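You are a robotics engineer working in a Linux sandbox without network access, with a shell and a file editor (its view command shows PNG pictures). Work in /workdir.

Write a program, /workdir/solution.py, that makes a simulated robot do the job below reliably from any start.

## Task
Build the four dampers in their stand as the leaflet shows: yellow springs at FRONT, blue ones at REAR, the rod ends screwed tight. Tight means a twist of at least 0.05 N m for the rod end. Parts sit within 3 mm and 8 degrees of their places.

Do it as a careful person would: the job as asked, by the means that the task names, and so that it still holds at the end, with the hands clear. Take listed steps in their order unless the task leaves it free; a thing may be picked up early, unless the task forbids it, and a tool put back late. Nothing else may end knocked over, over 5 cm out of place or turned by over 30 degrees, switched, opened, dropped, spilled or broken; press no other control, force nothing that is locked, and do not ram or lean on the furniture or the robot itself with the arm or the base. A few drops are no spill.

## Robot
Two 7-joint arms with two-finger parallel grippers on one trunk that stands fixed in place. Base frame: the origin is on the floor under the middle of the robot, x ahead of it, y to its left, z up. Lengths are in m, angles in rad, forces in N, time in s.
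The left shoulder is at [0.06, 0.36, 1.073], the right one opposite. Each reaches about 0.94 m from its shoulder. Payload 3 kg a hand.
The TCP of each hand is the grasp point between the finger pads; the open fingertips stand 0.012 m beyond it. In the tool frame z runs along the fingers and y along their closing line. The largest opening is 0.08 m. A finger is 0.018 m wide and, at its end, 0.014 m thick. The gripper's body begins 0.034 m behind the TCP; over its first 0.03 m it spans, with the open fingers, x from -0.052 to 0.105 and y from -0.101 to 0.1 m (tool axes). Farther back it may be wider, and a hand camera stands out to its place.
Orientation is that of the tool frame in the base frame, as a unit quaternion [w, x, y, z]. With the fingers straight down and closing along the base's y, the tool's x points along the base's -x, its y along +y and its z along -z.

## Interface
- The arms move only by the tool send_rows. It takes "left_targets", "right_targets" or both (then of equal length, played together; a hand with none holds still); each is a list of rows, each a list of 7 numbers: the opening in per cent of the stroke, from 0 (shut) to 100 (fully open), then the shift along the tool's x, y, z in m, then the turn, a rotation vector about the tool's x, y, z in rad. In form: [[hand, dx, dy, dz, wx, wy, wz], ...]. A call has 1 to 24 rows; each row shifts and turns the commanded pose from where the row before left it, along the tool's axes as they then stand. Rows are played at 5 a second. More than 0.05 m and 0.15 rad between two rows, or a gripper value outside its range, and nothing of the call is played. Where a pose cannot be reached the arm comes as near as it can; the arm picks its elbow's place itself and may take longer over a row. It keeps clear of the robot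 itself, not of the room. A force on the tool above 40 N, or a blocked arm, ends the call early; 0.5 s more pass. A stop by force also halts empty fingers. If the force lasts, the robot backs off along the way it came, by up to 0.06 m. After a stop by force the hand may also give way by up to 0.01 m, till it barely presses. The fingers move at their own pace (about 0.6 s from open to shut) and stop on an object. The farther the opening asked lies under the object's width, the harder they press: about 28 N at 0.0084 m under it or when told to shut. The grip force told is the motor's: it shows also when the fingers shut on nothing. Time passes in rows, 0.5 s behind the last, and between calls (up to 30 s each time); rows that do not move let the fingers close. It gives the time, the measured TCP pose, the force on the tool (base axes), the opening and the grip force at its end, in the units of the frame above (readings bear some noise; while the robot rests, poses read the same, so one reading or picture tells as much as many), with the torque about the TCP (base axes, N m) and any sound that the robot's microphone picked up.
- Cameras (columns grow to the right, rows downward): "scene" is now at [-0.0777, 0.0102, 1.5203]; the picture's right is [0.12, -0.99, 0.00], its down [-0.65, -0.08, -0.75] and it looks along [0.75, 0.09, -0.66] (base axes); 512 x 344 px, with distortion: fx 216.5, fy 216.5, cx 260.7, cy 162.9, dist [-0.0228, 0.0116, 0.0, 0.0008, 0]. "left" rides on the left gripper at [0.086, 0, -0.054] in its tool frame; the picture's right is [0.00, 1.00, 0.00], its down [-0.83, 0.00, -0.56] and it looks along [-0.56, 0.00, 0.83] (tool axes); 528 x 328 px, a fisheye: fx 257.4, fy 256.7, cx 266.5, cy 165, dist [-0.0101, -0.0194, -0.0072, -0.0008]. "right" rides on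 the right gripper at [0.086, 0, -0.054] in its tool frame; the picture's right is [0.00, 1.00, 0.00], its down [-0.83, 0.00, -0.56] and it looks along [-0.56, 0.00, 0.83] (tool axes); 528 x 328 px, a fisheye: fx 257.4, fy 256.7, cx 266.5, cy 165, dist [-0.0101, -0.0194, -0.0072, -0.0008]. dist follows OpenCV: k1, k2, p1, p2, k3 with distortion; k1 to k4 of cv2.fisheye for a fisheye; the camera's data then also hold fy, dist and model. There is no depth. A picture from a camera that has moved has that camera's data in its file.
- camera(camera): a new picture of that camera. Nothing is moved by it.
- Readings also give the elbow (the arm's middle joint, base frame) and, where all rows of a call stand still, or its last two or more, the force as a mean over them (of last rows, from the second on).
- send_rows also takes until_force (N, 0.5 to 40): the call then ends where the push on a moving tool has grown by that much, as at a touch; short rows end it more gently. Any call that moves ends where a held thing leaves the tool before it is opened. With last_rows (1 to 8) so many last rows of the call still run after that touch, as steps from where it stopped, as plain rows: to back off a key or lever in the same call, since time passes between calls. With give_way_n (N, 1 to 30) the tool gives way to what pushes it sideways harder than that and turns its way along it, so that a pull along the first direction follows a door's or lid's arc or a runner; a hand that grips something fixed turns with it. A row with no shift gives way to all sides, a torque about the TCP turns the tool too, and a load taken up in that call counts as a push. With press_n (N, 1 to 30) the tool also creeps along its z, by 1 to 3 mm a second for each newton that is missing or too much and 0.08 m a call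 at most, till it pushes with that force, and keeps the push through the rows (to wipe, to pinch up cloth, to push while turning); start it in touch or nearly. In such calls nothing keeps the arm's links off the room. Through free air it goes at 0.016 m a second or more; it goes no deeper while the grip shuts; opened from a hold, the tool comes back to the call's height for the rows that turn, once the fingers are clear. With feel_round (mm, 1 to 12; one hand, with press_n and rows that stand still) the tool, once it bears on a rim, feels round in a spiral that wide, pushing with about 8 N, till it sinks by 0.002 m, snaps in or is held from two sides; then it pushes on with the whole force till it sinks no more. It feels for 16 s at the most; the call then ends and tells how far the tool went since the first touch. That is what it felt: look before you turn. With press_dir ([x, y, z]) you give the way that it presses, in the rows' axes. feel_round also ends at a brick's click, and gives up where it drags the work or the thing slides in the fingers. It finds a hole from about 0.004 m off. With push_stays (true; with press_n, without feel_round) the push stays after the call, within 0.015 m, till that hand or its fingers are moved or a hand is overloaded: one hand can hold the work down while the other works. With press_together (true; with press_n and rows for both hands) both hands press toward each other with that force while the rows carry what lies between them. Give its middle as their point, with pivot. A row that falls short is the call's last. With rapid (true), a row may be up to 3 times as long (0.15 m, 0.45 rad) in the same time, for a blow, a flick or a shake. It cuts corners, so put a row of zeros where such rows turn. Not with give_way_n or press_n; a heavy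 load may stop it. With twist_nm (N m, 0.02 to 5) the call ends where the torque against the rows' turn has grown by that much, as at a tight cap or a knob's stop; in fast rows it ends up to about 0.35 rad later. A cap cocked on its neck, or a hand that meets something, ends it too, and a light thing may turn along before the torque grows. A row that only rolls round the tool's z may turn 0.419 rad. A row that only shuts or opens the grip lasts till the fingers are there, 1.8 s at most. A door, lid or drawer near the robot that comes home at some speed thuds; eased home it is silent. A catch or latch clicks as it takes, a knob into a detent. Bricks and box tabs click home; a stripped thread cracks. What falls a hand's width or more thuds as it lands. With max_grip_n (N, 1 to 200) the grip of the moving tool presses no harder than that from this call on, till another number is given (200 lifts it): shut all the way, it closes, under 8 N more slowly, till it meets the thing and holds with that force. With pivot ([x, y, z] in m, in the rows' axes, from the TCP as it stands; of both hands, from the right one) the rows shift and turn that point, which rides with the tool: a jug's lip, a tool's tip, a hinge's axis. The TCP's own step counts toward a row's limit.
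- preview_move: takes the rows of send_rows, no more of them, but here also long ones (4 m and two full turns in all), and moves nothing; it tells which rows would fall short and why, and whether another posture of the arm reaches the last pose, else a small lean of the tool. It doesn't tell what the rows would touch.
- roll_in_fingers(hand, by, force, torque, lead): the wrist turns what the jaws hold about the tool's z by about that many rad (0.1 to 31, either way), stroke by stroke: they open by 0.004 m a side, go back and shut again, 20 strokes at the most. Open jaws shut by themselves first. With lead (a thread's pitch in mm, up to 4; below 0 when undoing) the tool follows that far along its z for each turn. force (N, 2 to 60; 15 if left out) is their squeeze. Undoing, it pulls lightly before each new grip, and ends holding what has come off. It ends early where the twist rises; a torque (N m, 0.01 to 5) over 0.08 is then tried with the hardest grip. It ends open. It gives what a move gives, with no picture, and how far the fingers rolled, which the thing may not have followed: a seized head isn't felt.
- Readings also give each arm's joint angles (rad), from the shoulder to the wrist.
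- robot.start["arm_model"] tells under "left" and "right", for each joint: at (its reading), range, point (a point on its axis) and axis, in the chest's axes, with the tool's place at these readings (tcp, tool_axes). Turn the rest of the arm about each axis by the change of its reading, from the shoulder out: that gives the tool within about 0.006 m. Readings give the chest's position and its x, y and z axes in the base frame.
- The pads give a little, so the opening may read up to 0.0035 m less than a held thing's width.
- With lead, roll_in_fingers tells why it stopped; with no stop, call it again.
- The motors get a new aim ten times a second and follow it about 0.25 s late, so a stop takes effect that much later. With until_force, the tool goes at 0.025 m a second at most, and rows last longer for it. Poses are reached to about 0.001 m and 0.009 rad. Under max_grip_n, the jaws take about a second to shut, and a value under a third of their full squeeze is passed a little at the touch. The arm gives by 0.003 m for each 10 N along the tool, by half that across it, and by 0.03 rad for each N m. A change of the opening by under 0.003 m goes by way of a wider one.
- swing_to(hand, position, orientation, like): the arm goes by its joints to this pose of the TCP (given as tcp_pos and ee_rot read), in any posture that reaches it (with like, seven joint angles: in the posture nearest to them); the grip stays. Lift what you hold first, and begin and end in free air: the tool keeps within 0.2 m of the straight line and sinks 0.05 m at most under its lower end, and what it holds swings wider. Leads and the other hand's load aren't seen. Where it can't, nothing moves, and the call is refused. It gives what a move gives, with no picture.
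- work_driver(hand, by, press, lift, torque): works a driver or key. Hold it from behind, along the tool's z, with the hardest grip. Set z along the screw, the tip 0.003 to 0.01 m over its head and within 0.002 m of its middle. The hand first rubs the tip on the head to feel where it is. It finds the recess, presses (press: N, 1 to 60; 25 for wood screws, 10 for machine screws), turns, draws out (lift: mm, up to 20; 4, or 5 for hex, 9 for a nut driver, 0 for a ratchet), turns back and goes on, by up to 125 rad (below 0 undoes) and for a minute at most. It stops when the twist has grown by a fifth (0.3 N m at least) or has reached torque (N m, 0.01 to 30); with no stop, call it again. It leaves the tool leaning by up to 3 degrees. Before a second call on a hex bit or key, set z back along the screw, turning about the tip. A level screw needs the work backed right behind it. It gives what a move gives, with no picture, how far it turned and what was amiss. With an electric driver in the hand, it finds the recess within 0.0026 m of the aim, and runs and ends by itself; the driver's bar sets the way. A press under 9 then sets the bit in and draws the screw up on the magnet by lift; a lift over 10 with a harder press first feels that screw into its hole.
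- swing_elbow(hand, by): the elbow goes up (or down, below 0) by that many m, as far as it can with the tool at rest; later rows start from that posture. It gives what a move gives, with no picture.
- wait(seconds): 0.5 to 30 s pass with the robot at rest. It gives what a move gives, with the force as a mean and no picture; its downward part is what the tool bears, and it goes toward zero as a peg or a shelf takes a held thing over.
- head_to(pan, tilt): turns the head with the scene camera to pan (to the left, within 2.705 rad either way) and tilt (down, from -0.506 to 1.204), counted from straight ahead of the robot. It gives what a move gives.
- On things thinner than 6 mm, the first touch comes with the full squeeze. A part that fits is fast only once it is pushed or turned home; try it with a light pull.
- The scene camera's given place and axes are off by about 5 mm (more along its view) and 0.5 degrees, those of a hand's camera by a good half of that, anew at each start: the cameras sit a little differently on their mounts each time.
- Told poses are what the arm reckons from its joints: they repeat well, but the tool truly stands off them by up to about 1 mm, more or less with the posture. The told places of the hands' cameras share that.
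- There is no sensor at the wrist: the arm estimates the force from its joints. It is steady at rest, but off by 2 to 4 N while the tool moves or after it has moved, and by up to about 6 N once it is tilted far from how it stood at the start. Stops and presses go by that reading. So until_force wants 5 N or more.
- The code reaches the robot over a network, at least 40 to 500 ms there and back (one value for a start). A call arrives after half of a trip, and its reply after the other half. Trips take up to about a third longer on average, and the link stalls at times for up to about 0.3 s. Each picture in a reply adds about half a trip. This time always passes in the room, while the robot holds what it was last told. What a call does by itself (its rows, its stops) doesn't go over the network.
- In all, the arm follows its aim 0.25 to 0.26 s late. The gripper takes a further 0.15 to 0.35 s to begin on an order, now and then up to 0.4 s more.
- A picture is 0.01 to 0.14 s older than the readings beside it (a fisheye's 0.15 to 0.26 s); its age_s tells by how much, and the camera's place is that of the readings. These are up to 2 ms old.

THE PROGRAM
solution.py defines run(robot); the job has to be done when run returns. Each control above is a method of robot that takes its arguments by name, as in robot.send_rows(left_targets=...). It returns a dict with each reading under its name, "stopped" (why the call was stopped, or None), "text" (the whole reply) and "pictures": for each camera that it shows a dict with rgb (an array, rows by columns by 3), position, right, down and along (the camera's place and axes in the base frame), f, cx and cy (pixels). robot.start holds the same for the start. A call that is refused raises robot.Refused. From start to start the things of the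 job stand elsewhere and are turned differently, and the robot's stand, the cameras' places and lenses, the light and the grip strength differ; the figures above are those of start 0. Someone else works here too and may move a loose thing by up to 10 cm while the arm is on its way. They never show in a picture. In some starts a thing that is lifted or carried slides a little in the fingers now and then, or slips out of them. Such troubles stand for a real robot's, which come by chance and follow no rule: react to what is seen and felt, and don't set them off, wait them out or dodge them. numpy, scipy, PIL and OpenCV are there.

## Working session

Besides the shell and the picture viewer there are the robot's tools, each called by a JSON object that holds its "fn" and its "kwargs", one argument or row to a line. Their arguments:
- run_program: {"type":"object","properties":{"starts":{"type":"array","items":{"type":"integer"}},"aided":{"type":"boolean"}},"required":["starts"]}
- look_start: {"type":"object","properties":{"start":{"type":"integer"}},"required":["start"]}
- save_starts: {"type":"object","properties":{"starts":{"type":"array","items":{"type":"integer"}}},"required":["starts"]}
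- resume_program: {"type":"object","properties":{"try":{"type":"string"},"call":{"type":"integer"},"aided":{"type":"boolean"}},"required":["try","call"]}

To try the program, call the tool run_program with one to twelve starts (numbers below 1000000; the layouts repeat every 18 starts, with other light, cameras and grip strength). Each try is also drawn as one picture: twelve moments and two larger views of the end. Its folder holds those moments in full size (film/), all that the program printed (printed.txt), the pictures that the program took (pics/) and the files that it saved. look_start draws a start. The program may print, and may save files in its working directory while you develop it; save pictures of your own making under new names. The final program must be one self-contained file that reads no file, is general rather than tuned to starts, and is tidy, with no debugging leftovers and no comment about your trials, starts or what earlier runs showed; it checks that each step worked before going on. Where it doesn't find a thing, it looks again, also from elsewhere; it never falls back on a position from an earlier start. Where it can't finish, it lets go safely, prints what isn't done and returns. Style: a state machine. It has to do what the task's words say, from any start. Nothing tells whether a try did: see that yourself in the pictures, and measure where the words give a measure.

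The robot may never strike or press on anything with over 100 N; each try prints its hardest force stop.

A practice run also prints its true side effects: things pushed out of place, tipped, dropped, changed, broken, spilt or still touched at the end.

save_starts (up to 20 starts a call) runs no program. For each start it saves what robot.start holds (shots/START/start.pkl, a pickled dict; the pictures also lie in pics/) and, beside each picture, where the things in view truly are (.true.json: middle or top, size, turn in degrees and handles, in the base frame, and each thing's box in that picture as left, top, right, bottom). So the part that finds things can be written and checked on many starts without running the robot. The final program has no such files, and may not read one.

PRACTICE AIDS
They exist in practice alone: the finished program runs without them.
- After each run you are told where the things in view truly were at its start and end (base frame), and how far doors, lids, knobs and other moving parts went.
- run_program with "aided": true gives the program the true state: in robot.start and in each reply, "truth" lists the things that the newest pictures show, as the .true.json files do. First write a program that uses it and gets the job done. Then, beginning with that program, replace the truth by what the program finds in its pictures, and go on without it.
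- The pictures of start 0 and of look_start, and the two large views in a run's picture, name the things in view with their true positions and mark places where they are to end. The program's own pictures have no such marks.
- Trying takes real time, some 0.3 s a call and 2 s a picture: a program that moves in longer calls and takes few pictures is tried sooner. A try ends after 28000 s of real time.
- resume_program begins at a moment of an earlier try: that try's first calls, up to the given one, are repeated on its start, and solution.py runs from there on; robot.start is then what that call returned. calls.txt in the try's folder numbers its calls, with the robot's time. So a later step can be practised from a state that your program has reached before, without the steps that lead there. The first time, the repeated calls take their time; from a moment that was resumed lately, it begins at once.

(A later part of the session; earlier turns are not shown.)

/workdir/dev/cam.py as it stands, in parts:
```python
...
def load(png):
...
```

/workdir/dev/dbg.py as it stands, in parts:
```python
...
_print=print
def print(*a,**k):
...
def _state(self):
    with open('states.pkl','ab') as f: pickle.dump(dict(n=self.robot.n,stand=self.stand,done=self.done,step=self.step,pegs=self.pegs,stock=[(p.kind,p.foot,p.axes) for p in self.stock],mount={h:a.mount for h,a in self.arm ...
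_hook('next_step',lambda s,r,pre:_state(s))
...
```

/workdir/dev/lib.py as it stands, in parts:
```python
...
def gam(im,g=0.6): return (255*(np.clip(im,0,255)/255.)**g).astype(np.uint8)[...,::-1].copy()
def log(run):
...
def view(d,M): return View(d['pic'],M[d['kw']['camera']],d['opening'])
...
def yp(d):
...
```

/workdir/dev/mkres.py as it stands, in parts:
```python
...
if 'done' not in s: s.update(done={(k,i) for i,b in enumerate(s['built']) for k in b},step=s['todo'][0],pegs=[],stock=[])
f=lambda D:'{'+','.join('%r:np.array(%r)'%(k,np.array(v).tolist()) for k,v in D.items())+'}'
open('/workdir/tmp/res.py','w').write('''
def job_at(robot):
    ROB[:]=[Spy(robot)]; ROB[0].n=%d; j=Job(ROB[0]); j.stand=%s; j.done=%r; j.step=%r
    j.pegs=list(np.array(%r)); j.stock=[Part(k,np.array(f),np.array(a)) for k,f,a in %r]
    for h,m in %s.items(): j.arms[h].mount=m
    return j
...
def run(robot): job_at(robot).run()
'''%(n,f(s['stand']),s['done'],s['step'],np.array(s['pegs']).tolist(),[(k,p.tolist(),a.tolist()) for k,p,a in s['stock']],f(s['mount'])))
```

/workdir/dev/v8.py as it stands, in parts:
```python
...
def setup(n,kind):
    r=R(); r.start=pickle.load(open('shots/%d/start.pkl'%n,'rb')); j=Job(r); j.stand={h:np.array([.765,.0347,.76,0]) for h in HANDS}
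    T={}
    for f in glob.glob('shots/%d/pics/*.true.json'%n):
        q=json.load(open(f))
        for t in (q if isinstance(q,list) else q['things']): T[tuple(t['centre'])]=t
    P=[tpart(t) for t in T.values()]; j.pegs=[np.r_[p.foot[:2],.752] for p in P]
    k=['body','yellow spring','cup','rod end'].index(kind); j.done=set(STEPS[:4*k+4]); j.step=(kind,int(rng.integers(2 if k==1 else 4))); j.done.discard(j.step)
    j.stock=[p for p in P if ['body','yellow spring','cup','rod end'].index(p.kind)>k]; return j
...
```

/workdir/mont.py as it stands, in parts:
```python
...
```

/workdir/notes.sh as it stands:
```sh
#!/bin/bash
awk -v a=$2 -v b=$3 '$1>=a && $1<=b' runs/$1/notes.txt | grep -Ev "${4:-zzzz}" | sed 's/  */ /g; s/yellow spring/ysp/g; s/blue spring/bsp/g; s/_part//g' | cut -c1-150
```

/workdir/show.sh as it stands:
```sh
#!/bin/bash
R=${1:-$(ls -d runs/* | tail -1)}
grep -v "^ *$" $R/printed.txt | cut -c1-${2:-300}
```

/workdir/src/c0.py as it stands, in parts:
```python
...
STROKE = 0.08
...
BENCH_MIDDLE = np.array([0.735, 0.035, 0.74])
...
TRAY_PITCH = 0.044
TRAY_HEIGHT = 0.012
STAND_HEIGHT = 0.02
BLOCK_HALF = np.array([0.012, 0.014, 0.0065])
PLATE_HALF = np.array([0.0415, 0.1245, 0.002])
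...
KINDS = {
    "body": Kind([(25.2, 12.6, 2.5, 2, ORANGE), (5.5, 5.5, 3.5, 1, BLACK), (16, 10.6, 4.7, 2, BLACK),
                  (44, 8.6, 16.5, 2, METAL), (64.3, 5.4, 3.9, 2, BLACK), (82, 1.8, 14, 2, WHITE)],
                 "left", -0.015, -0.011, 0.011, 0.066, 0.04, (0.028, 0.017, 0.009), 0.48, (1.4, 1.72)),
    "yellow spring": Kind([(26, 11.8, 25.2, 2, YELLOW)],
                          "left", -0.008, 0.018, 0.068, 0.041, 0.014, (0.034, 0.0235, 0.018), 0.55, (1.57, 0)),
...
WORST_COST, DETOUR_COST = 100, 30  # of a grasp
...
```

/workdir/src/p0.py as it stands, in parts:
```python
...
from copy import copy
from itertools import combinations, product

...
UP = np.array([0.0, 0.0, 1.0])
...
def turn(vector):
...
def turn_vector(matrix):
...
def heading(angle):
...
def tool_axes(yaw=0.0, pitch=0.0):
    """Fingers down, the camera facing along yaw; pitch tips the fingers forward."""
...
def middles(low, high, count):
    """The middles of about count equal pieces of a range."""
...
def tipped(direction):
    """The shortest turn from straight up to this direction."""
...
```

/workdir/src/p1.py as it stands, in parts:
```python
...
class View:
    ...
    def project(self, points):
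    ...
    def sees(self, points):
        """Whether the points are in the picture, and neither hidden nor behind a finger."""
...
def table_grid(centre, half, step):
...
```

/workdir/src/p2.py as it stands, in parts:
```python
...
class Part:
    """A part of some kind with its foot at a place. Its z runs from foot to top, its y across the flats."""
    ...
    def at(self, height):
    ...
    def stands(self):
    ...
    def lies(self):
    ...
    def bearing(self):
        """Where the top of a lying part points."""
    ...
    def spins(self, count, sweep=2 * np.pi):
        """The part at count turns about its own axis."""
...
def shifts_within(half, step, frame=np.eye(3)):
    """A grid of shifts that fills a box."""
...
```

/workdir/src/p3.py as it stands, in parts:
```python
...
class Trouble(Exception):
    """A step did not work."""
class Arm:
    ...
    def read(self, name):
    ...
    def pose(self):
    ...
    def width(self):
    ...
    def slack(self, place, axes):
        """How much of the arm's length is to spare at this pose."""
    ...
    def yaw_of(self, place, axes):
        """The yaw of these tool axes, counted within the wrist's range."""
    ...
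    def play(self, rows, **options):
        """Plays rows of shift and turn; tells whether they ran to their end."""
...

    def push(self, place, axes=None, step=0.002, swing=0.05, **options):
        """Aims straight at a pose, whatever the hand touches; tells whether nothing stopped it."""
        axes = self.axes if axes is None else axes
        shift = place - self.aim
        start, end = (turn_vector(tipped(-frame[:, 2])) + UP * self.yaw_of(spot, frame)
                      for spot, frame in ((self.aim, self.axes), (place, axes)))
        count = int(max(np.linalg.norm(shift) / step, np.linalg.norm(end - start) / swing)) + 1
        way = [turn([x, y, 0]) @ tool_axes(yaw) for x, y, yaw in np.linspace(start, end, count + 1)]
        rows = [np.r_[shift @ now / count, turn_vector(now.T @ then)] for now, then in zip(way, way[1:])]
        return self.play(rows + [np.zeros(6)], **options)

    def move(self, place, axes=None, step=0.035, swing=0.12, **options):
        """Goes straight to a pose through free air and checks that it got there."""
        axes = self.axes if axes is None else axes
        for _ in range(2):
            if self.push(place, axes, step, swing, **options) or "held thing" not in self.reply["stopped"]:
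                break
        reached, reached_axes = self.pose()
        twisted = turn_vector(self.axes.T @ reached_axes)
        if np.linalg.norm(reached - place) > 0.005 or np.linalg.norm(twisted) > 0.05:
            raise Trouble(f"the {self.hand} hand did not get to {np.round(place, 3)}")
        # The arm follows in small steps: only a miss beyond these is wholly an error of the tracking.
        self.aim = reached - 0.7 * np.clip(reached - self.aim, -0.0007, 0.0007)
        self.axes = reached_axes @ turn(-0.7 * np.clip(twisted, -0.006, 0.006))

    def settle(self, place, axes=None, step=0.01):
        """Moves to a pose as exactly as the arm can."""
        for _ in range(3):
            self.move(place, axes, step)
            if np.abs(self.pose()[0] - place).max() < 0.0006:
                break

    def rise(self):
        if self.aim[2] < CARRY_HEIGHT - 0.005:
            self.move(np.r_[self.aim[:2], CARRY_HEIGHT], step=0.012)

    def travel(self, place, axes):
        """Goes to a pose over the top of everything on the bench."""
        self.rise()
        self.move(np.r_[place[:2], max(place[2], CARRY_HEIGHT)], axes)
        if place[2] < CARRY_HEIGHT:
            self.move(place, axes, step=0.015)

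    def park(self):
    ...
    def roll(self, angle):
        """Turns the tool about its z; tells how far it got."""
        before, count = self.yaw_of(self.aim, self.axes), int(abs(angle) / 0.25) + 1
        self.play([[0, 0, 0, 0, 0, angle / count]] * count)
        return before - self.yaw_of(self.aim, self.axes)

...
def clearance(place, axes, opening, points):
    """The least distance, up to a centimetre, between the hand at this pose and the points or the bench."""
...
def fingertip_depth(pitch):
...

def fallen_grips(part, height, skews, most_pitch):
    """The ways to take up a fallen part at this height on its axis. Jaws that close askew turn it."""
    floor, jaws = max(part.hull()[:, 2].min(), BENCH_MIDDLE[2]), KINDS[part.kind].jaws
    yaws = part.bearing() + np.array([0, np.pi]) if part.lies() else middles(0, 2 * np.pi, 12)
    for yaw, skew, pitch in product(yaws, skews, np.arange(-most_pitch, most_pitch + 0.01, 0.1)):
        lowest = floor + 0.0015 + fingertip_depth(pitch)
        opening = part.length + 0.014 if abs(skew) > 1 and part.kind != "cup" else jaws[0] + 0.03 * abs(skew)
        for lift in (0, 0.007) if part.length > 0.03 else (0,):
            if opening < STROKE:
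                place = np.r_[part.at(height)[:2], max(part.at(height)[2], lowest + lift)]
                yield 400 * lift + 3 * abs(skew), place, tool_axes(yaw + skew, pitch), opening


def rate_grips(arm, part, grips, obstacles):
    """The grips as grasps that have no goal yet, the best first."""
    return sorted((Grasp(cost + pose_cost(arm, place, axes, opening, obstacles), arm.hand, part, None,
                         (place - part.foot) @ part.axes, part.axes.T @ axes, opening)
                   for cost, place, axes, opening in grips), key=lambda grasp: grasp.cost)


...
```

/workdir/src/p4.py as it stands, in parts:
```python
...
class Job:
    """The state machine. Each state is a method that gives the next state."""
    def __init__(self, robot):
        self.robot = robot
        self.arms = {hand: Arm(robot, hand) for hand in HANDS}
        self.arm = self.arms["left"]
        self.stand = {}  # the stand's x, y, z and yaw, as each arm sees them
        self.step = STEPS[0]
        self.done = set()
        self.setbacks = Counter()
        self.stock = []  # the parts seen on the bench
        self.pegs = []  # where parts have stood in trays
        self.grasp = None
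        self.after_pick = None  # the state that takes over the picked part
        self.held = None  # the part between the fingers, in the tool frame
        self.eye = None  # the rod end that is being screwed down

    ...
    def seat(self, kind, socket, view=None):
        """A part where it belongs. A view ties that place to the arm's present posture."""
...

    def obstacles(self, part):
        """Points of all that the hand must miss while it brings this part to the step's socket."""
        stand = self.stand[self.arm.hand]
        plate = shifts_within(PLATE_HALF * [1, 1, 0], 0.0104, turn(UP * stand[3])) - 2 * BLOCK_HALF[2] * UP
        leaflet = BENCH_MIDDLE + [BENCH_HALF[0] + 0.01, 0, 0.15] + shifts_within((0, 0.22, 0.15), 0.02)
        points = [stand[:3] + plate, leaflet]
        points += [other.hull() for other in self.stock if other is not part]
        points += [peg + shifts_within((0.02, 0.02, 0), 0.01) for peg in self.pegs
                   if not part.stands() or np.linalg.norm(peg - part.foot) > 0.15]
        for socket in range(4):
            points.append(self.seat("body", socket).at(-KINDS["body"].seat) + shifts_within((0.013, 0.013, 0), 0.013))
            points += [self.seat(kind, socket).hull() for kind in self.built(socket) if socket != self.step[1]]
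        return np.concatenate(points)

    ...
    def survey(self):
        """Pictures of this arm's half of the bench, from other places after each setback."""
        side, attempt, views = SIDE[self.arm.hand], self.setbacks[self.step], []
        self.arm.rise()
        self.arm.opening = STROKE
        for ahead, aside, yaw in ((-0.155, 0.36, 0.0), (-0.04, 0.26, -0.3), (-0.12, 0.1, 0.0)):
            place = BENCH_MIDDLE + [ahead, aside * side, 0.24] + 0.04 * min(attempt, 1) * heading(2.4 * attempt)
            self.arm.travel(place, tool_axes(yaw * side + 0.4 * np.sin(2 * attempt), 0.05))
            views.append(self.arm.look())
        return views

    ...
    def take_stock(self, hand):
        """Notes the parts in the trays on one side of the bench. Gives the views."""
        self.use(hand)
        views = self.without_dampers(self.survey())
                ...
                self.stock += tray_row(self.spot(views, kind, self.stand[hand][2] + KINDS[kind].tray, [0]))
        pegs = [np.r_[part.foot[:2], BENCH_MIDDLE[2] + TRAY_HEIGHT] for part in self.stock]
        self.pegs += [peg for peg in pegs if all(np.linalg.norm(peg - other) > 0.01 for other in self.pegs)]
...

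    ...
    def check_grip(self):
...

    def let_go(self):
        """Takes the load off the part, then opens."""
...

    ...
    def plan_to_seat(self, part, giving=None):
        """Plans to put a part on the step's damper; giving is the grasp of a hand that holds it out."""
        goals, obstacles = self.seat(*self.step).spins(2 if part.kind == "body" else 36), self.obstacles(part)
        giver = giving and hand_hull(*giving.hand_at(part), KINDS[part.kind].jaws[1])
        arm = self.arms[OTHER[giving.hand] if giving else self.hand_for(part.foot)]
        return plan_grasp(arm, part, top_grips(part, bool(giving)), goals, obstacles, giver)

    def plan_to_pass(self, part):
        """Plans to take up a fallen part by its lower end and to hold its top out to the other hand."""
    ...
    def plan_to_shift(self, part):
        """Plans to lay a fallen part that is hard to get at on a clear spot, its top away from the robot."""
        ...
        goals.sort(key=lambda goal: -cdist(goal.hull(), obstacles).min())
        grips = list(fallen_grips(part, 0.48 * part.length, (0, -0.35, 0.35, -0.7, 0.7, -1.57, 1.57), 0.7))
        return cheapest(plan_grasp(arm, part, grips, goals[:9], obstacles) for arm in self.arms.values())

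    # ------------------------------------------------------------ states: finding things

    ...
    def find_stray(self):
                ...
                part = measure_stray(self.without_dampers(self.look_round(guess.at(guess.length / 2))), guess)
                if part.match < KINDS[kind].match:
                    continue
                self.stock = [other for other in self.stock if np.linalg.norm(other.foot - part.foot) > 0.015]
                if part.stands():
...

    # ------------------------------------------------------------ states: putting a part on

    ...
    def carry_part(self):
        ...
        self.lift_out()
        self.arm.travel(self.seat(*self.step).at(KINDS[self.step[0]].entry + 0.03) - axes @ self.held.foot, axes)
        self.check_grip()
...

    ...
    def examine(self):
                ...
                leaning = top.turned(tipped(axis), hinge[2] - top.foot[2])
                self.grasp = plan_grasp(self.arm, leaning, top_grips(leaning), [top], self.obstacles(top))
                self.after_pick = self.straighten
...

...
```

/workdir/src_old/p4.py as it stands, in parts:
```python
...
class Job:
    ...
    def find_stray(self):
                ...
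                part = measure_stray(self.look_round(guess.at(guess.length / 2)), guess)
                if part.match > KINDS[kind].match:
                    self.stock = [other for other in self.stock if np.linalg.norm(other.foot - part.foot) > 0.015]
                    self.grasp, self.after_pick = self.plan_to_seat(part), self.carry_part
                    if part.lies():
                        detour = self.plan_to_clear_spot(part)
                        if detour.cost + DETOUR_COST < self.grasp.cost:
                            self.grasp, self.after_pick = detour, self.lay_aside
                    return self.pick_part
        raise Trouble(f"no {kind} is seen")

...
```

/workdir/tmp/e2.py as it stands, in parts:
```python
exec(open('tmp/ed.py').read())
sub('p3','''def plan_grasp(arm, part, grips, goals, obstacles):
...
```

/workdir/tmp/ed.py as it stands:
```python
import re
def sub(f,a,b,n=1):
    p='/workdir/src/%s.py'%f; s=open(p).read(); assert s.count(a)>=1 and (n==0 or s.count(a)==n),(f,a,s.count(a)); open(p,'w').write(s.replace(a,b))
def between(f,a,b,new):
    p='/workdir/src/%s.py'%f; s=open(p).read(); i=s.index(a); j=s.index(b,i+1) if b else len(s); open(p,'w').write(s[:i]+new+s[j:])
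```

```bash
cd /workdir; for r in runs/041*; do ./show.sh $r 100; done | sort
```

```text
                                                                           ~~~~~~~~^^^^^
                                                                           ~~~~~~~~^^^^^
                                                                           ~~~~~~~~^^^^^
    p=np.r_[c[:2],0.752+K.grip]; A=tool_axes(0,0.15); a.opening=K.jaws[0]; a.travel(p,A); a.set_jaws
    p=np.r_[c[:2],0.752+K.grip]; A=tool_axes(0,0.15); a.opening=K.jaws[0]; a.travel(p,A); a.set_jaws
    p=np.r_[c[:2],0.752+K.grip]; A=tool_axes(0,0.15); a.opening=K.jaws[0]; a.travel(p,A); a.set_jaws
    raise Trouble(f"the {self.hand} hand did not get to {np.round(place, 3)}")
    raise Trouble(f"the {self.hand} hand did not get to {np.round(place, 3)}")
    raise Trouble(f"the {self.hand} hand did not get to {np.round(place, 3)}")
    self.move(place, axes, step=0.015)
    self.move(place, axes, step=0.015)
    self.move(place, axes, step=0.015)
    ~~~~~~~~~^^^^^^^^^^^^^^^^^^^^^^^^^
    ~~~~~~~~~^^^^^^^^^^^^^^^^^^^^^^^^^
    ~~~~~~~~~^^^^^^^^^^^^^^^^^^^^^^^^^
  File "<frozen runpy>", line 203, in _run_module_as_main
  File "<frozen runpy>", line 203, in _run_module_as_main
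  File "<frozen runpy>", line 203, in _run_module_as_main
  File "<frozen runpy>", line 88, in _run_code
  File "<frozen runpy>", line 88, in _run_code
  File "<frozen runpy>", line 88, in _run_code
  File "solution.py", line 1418, in run
  File "solution.py", line 1418, in run
  File "solution.py", line 1418, in run
  File "solution.py", line 609, in move
  File "solution.py", line 609, in move
  File "solution.py", line 609, in move
  File "solution.py", line 630, in travel
  File "solution.py", line 630, in travel
  File "solution.py", line 630, in travel
<run_path>.Trouble: the left hand did not get to [0.7 0.3 0.8]
<run_path>.Trouble: the left hand did not get to [0.7 0.3 0.8]
<run_path>.Trouble: the left hand did not get to [0.7 0.4 0.8]
Traceback (most recent call last):
Traceback (most recent call last):
Traceback (most recent call last):
ng cup 0.012 [[1, 19, 0], [-13, -47, 180], [-8, -16, 0]]
ng cup 0.012 [[10, 44, 0], [-8, -36, 180], [-23, 23, 0], [-7, 7, 40]]
ng cup 0.042 [[-3, -6, 0], [-17, -53, 180]]
ng cup 0.042 [[-5, -11, 0]]
spring 0.012 [[-5, -141, 90], [-29, -59, 90], [11, -44, 0]]
spring 0.012 [[25, -54, 90]]
spring 0.042 [[-15, -32, 90], [-215, 83, 90]]
spring 0.042 [[-2, -17, 90]]
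spring 0.042 [[-4, 11, 0]]
spring 0.042 []
```

```bash
cd /workdir && cat > tmp/e3.py <<'E'
exec(open('tmp/ed.py').read())
sub('p0','combinations, product','combinations, product, takewhile')
sub('p4','''    def obstacles(self, part):
        """Points of all that the hand must miss while it brings this part to the step's socket."""''','''    def obstacles(self, part, open_socket=None):
        """Points of all that a hand with this part must miss, but for what stands in one socket."""''')
sub('p4','if socket != self.step[1]]','if socket != open_socket]')
sub('p4','''        goals, obstacles = self.seat(*self.step).spins(2 if part.kind == "body" else 36), self.obstacles(part)
''','''        goals = self.seat(*self.step).spins(2 if part.kind == "body" else 36)
''')
sub('p4','goals, obstacles, giver)','goals, self.obstacles(part, self.step[1]), giver)')
sub('p4','self.obstacles(top))','self.obstacles(top, socket))')
sub('p4','''    def let_go(self):''','''    def carry_low(self, place, axes):
        """Carries the part to a pose. It stays low while it has room, so that it cannot fall far."""
        arm, obstacles, hull = self.arm, self.obstacles(self.grasp.part), self.held.hull()
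        level = np.r_[place[:2], arm.aim[2]]

        def has_room(pose):
            return (arm.slack(*pose) > 0.012 and clearance(*pose, arm.width(), obstacles) > 0.007
                    and cdist(pose[0] + hull @ pose[1].T, obstacles).min() > 0.012)

        def route(bend):
            poses = [(spot, arm.axes) for spot in np.linspace(arm.aim, bend, 5)]
            poses += zip(np.linspace(bend, level, 41), arm.turning(level, axes, 40))
            free = list(takewhile(has_room, poses))
            left_over = np.linalg.norm(free[-1][0] - level) if len(free) > 5 else np.inf
            return left_over + 0.5 * np.linalg.norm(bend - arm.aim), bend, free

        sidesteps = [arm.aim + 0.04 * heading(angle) for angle in middles(0, 2 * np.pi, 12)]
        cost, bend, free = min(map(route, [arm.aim] + sidesteps), key=lambda found: found[0])
        trays_known = len(self.pegs) in (8, 16)
        if trays_known and cost < np.linalg.norm(level - arm.aim):
            arm.move(bend, step=0.01)
            arm.move(*free[-1], step=0.02)
            self.check_grip()
        if np.linalg.norm(level - arm.aim) < 0.003:
            arm.move(place, axes)
        else:
            arm.travel(place, axes)

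    def let_go(self):''')
sub('p4','''        self.arm.travel(self.seat(*self.step).at(KINDS''','''        self.carry_low(self.seat(*self.step).at(KINDS''')
between('p3','    def push(self','        rows = [np.r_','''    def attitude(self, place, axes):
        """Tool axes as a tilt about the base's x and y, and a yaw."""
        return turn_vector(tipped(-axes[:, 2])) + UP * self.yaw_of(place, axes)

    def turning(self, place, axes, count):
        """The tool's axes at count steps from the aim to a pose, by the way round that the wrist can take."""
        attitudes = np.linspace(self.attitude(self.aim, self.axes), self.attitude(place, axes), count + 1)
        return [turn([x, y, 0]) @ tool_axes(yaw) for x, y, yaw in attitudes]

    def push(self, place, axes=None, step=0.002, swing=0.05, **options):
        """Aims straight at a pose, whatever the hand touches; tells whether nothing stopped it."""
        axes = self.axes if axes is None else axes
        shift, spin = place - self.aim, self.attitude(place, axes) - self.attitude(self.aim, self.axes)
        count = int(max(np.linalg.norm(shift) / step, np.linalg.norm(spin) / swing)) + 1
        way = self.turning(place, axes, count)
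''')
between('p3','def fallen_grips','def rate_grips','''def fallen_grips(part, height, skews, most_pitch):
    """The ways to take up a fallen part at this height on its axis. Jaws that close askew turn it."""
    floor, spot = max(part.hull()[:, 2].min(), BENCH_MIDDLE[2]), part.at(height)
    usual, thickness, _ = KINDS[part.kind].jaws
    yaws = part.bearing() + np.array([0, np.pi]) if part.lies() else middles(0, 2 * np.pi, 12)
    lifts = (0, 0.007) if part.length > 0.03 else (0,)
    for yaw, skew, pitch, lift in product(yaws, skews, np.arange(-most_pitch, most_pitch + 0.01, 0.1), lifts):
        across, along = np.cos(skew), abs(np.sin(skew))
        span = min((thickness + 0.018 * along) / across, thickness * across + part.length * along)
        opening = usual + max(span - thickness, 0)
        if opening < STROKE:
            place = np.r_[spot[:2], max(spot[2], floor + 0.0015 + lift + fingertip_depth(pitch))]
            yield 400 * lift + 3 * abs(skew), place, tool_axes(yaw + skew, pitch), opening


''')
sub('p4','''(0, -0.35, 0.35, -0.7, 0.7, -1.57, 1.57), 0.7))''','''np.r_[-1.57, np.arange(-1, 1.1, 0.25), 1.57], 0.7))''')
between('p4','''                if part.match < KINDS[kind].match:
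                    continue
                self.stock''','''    # ------------------------------------------------------------ states: putting''','''                if part.match > KINDS[kind].match:
                    self.stock = [other for other in self.stock if np.linalg.norm(other.foot - part.foot) > 0.015]
                    self.grasp, self.after_pick = self.plan_for_stray(part)
                    if self.grasp.cost < WORST_COST:
                        return self.pick_part
        raise Trouble(f"no {kind} is seen that a hand can get at")

''')
sub('p4','''    # ------------------------------------------------------------ states: finding''','''    def plan_for_stray(self, part):
        """Gives a grasp for a part outside its tray, and the state that follows the pick."""
        if part.stands():
            return self.plan_to_seat(part), self.carry_part
        direct, detour = self.plan_to_pass(part), self.plan_to_shift(part)
        if min(detour.cost + DETOUR_COST, WORST_COST) < direct.cost:
            return detour, self.lay_aside
        return direct, self.hold_out

    # ------------------------------------------------------------ states: finding''')
E
python3 tmp/e3.py; cat > dev/go.py <<'E'
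# resume: go on from next_step; stop after UNTIL steps are done or at MAXSET setbacks
UNTIL,MAXSET=%UNTIL%,%MAXSET%
_ns=Job.next_step
def next_step(self):
    r=_ns(self)
    return None if len(self.done)>=UNTIL or max(list(self.setbacks.values())+[0])>=MAXSET else r
Job.next_step=next_step
def run(robot):
    j=job_at(robot); j.find_stand=j.%STATE%; j.run(); _print(' '*3000)
E
cat > res.sh <<'E'
#!/bin/bash
# res.sh run call until maxset state extras...
python3 dev/mkres.py $1 $2; sed "s/%UNTIL%/$3/; s/%MAXSET%/$4/; s/%STATE%/$5/" dev/go.py > tmp/go.py; shift 5
./mk.sh src/p4.py dev/spy.py dev/dbg.py tmp/res.py tmp/go.py "$@"
E
chmod +x res.sh; sed -i 's/grep -v "^ \*\$"/grep -Ev "^ *$|Not done"/' show.sh; sed -i 's/| grep -Ev/| grep -v "Not done" | grep -Ev/' notes.sh; ./notes.sh 040_start11 446 462; grep -E "^ *45[3-9]" runs/040_start11/calls.txt | cut -c1-100;  ./res.sh 040_start10 132 4 3 next_step
```

```text
446 pick body 0 GRASP lay_aside left [879.6 336. 759.4] cost 11.0 open 49 -53/22 -5/22 [587.2 158.8 759.8] w 16.6
453 lay_aside body 0 high -0.2
459 pick bsp 3 pick bes bsp m 0.99 [713.2 265.9 752.1] d [0.5 1.5 0. ] yaw 78 lean 0
459 pick bsp 3 pick fit bsp m 0.99 [713.1 266. 752.1] d [-0.1 0.2 -0. ] yaw 78 lean 0
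453 1103.4 s send_rows
454 1104.6 s send_rows
455 1107.1 s send_rows
456 1110.7 s send_rows
457 1113.1 s send_rows
458 1115.3 s send_rows
459 1115.4 s camera
```

{"fn": "resume_program", "kwargs": {
  "try": "040_start10",
  "call": 131,
  "aided": true
}}

```text
start 10: the program ran to its end; ended at 275 s after 43 calls; force stops 0; side effects: sk body1 is still touched; picture: runs/042_start10/film.png
truly, at the start (base frame, m): damper body middle [0.782, 0.331, 0.793], turned -81.0 degrees; damper spring middle [0.609, 0.317, 0.778], turned -63.0 degrees; spring cup middle [0.801, -0.121, 0.758], turned -82.0 degrees; damper body middle [0.789, 0.287, 0.793], turned -81.0 degrees; damper spring middle [0.649, 0.239, 0.778], turned -63.0 degrees; spring cup middle [0.807, -0.165, 0.758], turned -82.0 degrees; damper body middle [0.796, 0.244, 0.793], turned -81.0 degrees; damper spring middle [0.669, 0.2, 0.778], turned -63.0 degrees; spring cup middle [0.814, -0.208, 0.758], turned -82.0 degrees; damper body middle [0.802, 0.2, 0.793], turned -81.0 degrees; damper spring middle [0.629, 0.278, 0.778], turned -63.0 degrees; spring cup middle [0.82, -0.252, 0.758], turned -82.0 degrees; rod end middle [0.757, -0.128, 0.765], turned -82.0 degrees; rod end middle [0.764, -0.171, 0.765], turned -82.0 degrees; rod end middle [0.77, -0.215, 0.765], turned -82.0 degrees; rod end middle [0.777, -0.258, 0.765], turned -82.0 degrees
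truly, at the end (base frame, m): damper body middle [0.765, -0.049, 0.797], turned -90.0 degrees; damper spring middle [0.609, 0.317, 0.778], turned -63.0 degrees; spring cup middle [0.801, -0.121, 0.758], turned -82.0 degrees; damper body middle [0.697, 0.169, 0.904], turned -77.0 degrees; damper spring middle [0.649, 0.239, 0.778], turned -63.0 degrees; spring cup middle [0.807, -0.165, 0.758], turned -82.0 degrees; damper body middle [0.765, 0.006, 0.797], turned -90.0 degrees; damper spring middle [0.669, 0.2, 0.778], turned -63.0 degrees; spring cup middle [0.814, -0.208, 0.758], turned -82.0 degrees; damper body middle [0.765, 0.062, 0.797], turned -90.0 degrees; damper spring middle [0.629, 0.278, 0.778], turned -63.0 degrees; spring cup middle [0.82, -0.252, 0.758], turned -82.0 degrees; rod end middle [0.757, -0.128, 0.765], turned -82.0 degrees; rod end middle [0.764, -0.171, 0.765], turned -82.0 degrees; rod end middle [0.77, -0.215, 0.765], turned -82.0 degrees; rod end middle [0.777, -0.258, 0.765], turned -82.0 degrees
```

```bash
cd /workdir; ./notes.sh 042_start10 0 999 examine
```

```text
151 find_stray body 0 measure_stray bes body m 0.56 [741.4 182.9 761.7] d [-3.8 14.9 18.3] yaw -160 lean 98
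151 find_stray body 0 measure_stray fit body m 0.54 [742.8 181.1 756.8] d [ 1.3 -1.9 -4.9] yaw -162 lean 96
151 find_stray body 0 measure_stray bes body m 0.55 [742.8 181.1 756.8] d [0. 0. 0.] yaw -162 lean 96
151 find_stray body 0 GRASP hold_out left [742.8 181.1 756.8] cost 12.1 open 28 18/-22 90/-89 [650. 43.4 930.4] w 79.6
154 pick body 0 pick bes body m 0.53 [743.3 181.1 756.8] d [0.5 0. 0. ] yaw -162 lean 96
154 pick body 0 pick fit body m 0.56 [743.3 180.3 756.8] d [ 0.1 -0.8 -0. ] yaw -162 lean 96
160 pick body 0 GRASP hold_out left [743.3 180.3 756.8] cost 12.1 open 28 17/-22 90/-89 [650. 43.4 930.4] w 16.6
161 PRINT hold_out: the left hand did not get to [0.7 0.2 0.8]
162 PRINT recover: the left hand did not get to [0.7 0.2 0.9]
163 PRINT recover: the left hand did not get to [0.7 0.2 0.9]
164 PRINT recover: the left hand did not get to [0.7 0.2 0.9]
165 PRINT recover: the left hand did not get to [0.7 0.2 0.9]
166 PRINT recover: the left hand did not get to [0.7 0.2 0.9]
167 PRINT recover: the left hand did not get to [0.7 0.2 0.9]
168 PRINT recover: the left hand did not get to [0.7 0.2 0.9]
169 PRINT recover: the left hand did not get to [0.7 0.2 0.9]
170 PRINT recover: the left hand did not get to [0.7 0.2 0.9]
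171 PRINT recover: the left hand did not get to [0.7 0.2 0.9]
172 PRINT recover: the left hand did not get to [0.7 0.2 0.9]
173 PRINT recover: the left hand did not get to [0.7 0.2 0.9]
174 PRINT recover: the left hand did not get to [0.7 0.2 0.9]
175 PRINT finish: the left hand did not get to [0.7 0.2 0.9]
```

```bash
cd /workdir && cat > tmp/a.py <<'E'
exec(open('dev/lib.py').read())
L=log('042_start10')
for d in L:
    if 157<=d['n']<=164: print(d['n'],np.array(d['left_tcp_pos'])*1e3,yp(d),d['left_contact_force'],d['left_gripper_width'],d['left_joint angles'],d['stopped'],len(d['kw']['left_targets']),d['kw']['left_targets'][0])
E
python3 tmp/a.py
```

```text
157 [706.  167.9 767.3] 17/-22 [-2.7, 0.4, 10.4] 0.0283 [0.093, 1.026, 0.209, 1.251, 0.019, 1.222, 0.536] None 2 [35.0, -0.001, 0.0, 0.0024, 0.0, 0.0, -0.0]
158 [706.  167.9 767.3] 17/-22 [-5.1, -0.5, 16.8] 0.0283 [0.094, 1.026, 0.208, 1.251, 0.019, 1.222, 0.538] None 2 [35.0, -0.0008, 0.0002, 0.0022, -0.0, 0.0, 0.0]
159 [706.1 167.8 767.2] 17/-22 [-6.7, 0.1, 21.2] 0.0286 [0.096, 1.028, 0.206, 1.248, 0.019, 1.223, 0.539] None 2 [35.0, -0.0008, 0.0001, 0.0022, 0.0, -0.0, -0.0]
160 [706.9 170.7 766.6] 17/-22 [-6.4, 4.3, 19.3] 0.0166 [0.093, 1.028, 0.206, 1.25, 0.016, 1.222, 0.534] None 8 [11.249999999999998, 0.0, 0.0, 0.0, 0.0, 0.0, 0.0]
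161 [704.9 168.6 787.3] 17/-22 [-0.5, 0.2, -0.3] 0.0166 [0.086, 0.981, 0.213, 1.278, 0.026, 1.241, 0.532] None 5 [11.249999999999998, 0.0029, 0.0001, -0.0069, 0.0, 0.0, 0.0]
162 [705.5 169.7 919.7] 17/-22 [0.1, -0.8, -1.3] 0.0166 [0.073, 0.782, 0.227, 1.276, 0.051, 1.44, 0.555] None 13 [11.249999999999998, 0.0043, 0.0001, -0.0102, 0.0, 0.0, 0.0]
163 [706.3 172.3 920.5] 17/-23 [0.3, -1.2, -0.8] 0.0166 [0.066, 0.78, 0.229, 1.279, 0.056, 1.435, 0.546] None 2 [11.249999999999998, -0.0018, 0.0018, -0.0013, 0.0051, 0.0023, 0.0062]
164 [706.4 172.2 920.5] 17/-23 [0.2, -1.4, -0.7] 0.0166 [0.066, 0.78, 0.229, 1.279, 0.056, 1.435, 0.546] None 2 [11.249999999999998, -0.0, 0.0, -0.0, -0.0, -0.0, -0.0]
```

```bash
cd /workdir && cat > tmp/a.py <<'E'
exec(open('dev/lib.py').read())
r='037_start1'; L=log(r); S=[]
with open('runs/%s/states.pkl'%r,'rb') as f:
    while 1:
        try: S.append(pickle.load(f))
        except EOFError: break
ims=[]
for kinds,h in ((('body',),'left'),(('yellow spring','blue spring'),'left'),(('cup','rod end'),'right')):
    s=[s for s in S if any(k in kinds for k,_,_ in s['stock'])][0]; P=[(f,a) for k,f,a in s['stock'] if k in kinds]; A=P[0][1]
    pegs=np.array([p for p in s['pegs'] if min(np.linalg.norm((p-f)[:2]) for f,_ in P)<0.05]); c=pegs.mean(0); print(len(pegs))
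    V=[view(d,s['mount']) for d in L[:s['n']] if d['call']=='camera' and d['kw']['camera']==h and d['tag'].startswith('find_')]
    z=0.744 if kinds[0]=='body' else 0.752
    g=c*[1,1,0]+[0,0,z]+table_grid(np.zeros(3),(0.06,0.12),0.00025)[...,[1,0,2]]@A.T
    v=max(V,key=lambda v:v.sees(g[::20,::20]).mean()-np.linalg.norm((v.place-c)[:2]))
    im=gam(cv2.remap(v.image,v.project(g).astype(np.float32),None,1))
    for x in range(0,961,40): im[::4,x]=(0,0,255)
    for y in range(0,481,40): im[y,::4]=(0,0,255)
    ims.append(im[100:380] if h=='left' else im)
cv2.imwrite('tmp/m.png',np.vstack(ims))
E
python3 tmp/a.py
```

```text
4
4
8
```

View /workdir/tmp/m.png

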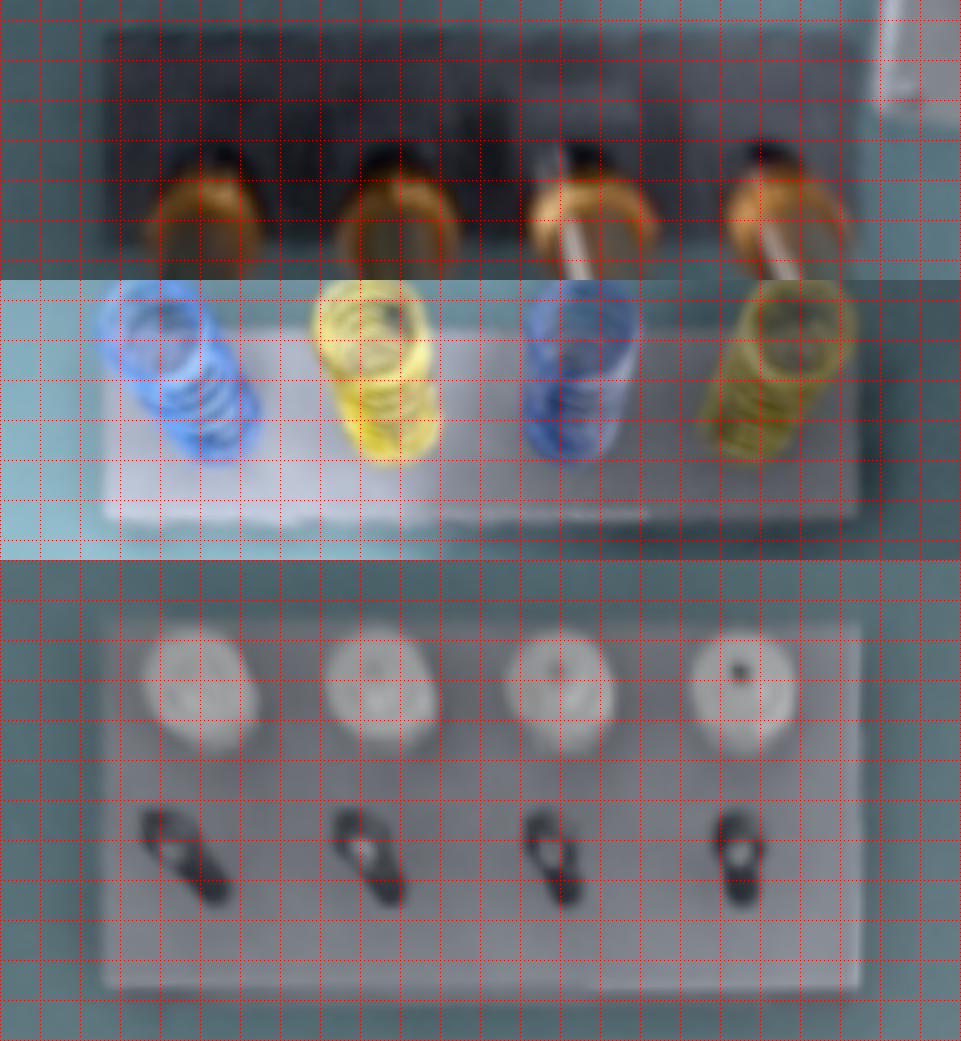

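```bash
cd /workdir && cat > tmp/e4.py <<'E'
exec(open('tmp/ed.py').read())
sub('c0','TRAY_HEIGHT = 0.012\n','TRAY_HEIGHT = 0.012\nTRAY_RIM = np.array([0.028, 0.024, 0.0])  # how far a tray reaches round a peg\n')
sub('p4','self.pegs = []  # where parts have stood in trays','self.pegs = []  # the parts as they have stood in their trays')
between('p4','''        points += [peg + shifts''','''        for socket in range(4):''','''        for peg in self.pegs:
            if not part.stands() or np.linalg.norm(peg.foot - part.foot) > 0.15:
                base = np.r_[peg.foot[:2], BENCH_MIDDLE[2] + TRAY_HEIGHT]
                points += [base + shifts_within((1, 1, 0), 1 / 3, peg.axes * TRAY_RIM), [base + UP * TRAY_HEIGHT]]
''')
between('p4','''        pegs = [np.r_''','''        return views''','''        self.pegs += [part for part in self.stock
                      if all(np.linalg.norm(part.foot - peg.foot) > 0.01 for peg in self.pegs)]
''')
between('p3','''        for _ in range(2):
            if self.push(place''','    def settle','''        for _ in range(3):
            blocked = not self.push(place, axes, step, swing, **options) and "held thing" not in self.reply["stopped"]
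            reached, reached_axes = self.pose()
            if np.linalg.norm(self.read("contact_force")) < 8:
                # The arm follows in small steps: only a miss beyond these is wholly an error of the tracking.
                self.aim = reached - 0.7 * np.clip(reached - self.aim, -0.0007, 0.0007)
                self.axes = reached_axes @ turn(-0.7 * np.clip(turn_vector(self.axes.T @ reached_axes), -0.006, 0.006))
            else:
                blocked = True
            if np.linalg.norm(reached - place) < 0.005 and np.linalg.norm(turn_vector(axes.T @ reached_axes)) < 0.05:
                return
            if blocked:
                break
        raise Trouble(f"the {self.hand} hand did not get to {np.round(place, 3)}")

''')
sub('p3','''        self.play([[0, 0, 0, 0, 0, angle / count]] * count)''','''        self.play([[0, 0, 0, 0, 0, angle / count]] * count)''')
E
python3 tmp/e4.py; sed -i 's/pegs=self.pegs,/pegs=[(p.kind,p.foot,p.axes) for p in self.pegs],/' dev/dbg.py
python3 - <<'E'
s=open('dev/mkres.py').read()
s=s.replace("j.pegs=list(np.array(%r));","j.pegs=[Part(k,np.array(f),np.array(a)) for k,f,a in %r];").replace("np.array(s['pegs']).tolist()","[(k,p.tolist(),a.tolist()) for k,p,a in s['pegs']]")
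s=s.replace("f=lambda D","""if len(s['pegs']) and not isinstance(s['pegs'][0],tuple):
    P=s['pegs']; Q=[]
    for p in P:
        d=sorted((q-p for q in P),key=np.linalg.norm)[1]; d/=np.linalg.norm(d); Q.append(('cup',p,np.array([d,[-d[1],d[0],0],[0,0,1]]).T))
    s['pegs']=Q
f=lambda D""")
open('dev/mkres.py','w').write(s)
for f in ('v7','v8'):
    s=open('dev/%s.py'%f).read().replace("[np.r_[p.foot[:2],.752] for p in P]","list(P)"); open('dev/%s.py'%f,'w').write(s)
E
./res.sh 040_start10 132 4 3 next_step
```

```text
(no output)
```

{"fn": "resume_program", "kwargs": {
  "try": "040_start10",
  "call": 131,
  "aided": true
}}

```text
start 10: the program ran to its end; ended at 589 s after 206 calls; force stops 0; side effects: sk body3 on the floor; picture: runs/043_start10/film.png
truly, at the start (base frame, m): damper body middle [0.782, 0.331, 0.793], turned -81.0 degrees; damper spring middle [0.609, 0.317, 0.778], turned -63.0 degrees; spring cup middle [0.801, -0.121, 0.758], turned -82.0 degrees; damper body middle [0.789, 0.287, 0.793], turned -81.0 degrees; damper spring middle [0.649, 0.239, 0.778], turned -63.0 degrees; spring cup middle [0.807, -0.165, 0.758], turned -82.0 degrees; damper body middle [0.796, 0.244, 0.793], turned -81.0 degrees; damper spring middle [0.669, 0.2, 0.778], turned -63.0 degrees; spring cup middle [0.814, -0.208, 0.758], turned -82.0 degrees; damper body middle [0.802, 0.2, 0.793], turned -81.0 degrees; damper spring middle [0.629, 0.278, 0.778], turned -63.0 degrees; spring cup middle [0.82, -0.252, 0.758], turned -82.0 degrees; rod end middle [0.757, -0.128, 0.765], turned -82.0 degrees; rod end middle [0.764, -0.171, 0.765], turned -82.0 degrees; rod end middle [0.77, -0.215, 0.765], turned -82.0 degrees; rod end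 middle [0.777, -0.258, 0.765], turned -82.0 degrees
truly, at the end (base frame, m): damper body middle [0.765, -0.049, 0.797], turned -90.0 degrees; damper spring middle [0.615, 0.332, 0.778], turned -46.0 degrees; spring cup middle [0.801, -0.121, 0.758], turned -82.0 degrees; damper body middle [0.756, 0.204, 0.752], turned 15.0 degrees; damper spring middle [0.676, 0.268, 0.778], turned -47.0 degrees; spring cup middle [0.807, -0.165, 0.758], turned -82.0 degrees; damper body middle [0.765, 0.006, 0.797], turned -90.0 degrees; damper spring middle [0.706, 0.236, 0.778], turned -48.0 degrees; spring cup middle [0.814, -0.208, 0.758], turned -82.0 degrees; damper body middle [0.96, 0.035, 0.011], turned -1.0 degrees; damper spring middle [0.645, 0.3, 0.778], turned -47.0 degrees; spring cup middle [0.82, -0.252, 0.758], turned -82.0 degrees; rod end middle [0.757, -0.128, 0.765], turned -82.0 degrees; rod end middle [0.764, -0.171, 0.765], turned -82.0 degrees; rod end middle [0.77, -0.215, 0.765], turned -82.0 degrees; rod end middle [0.777, -0.258, 0.765], turned -82.0 degrees
```

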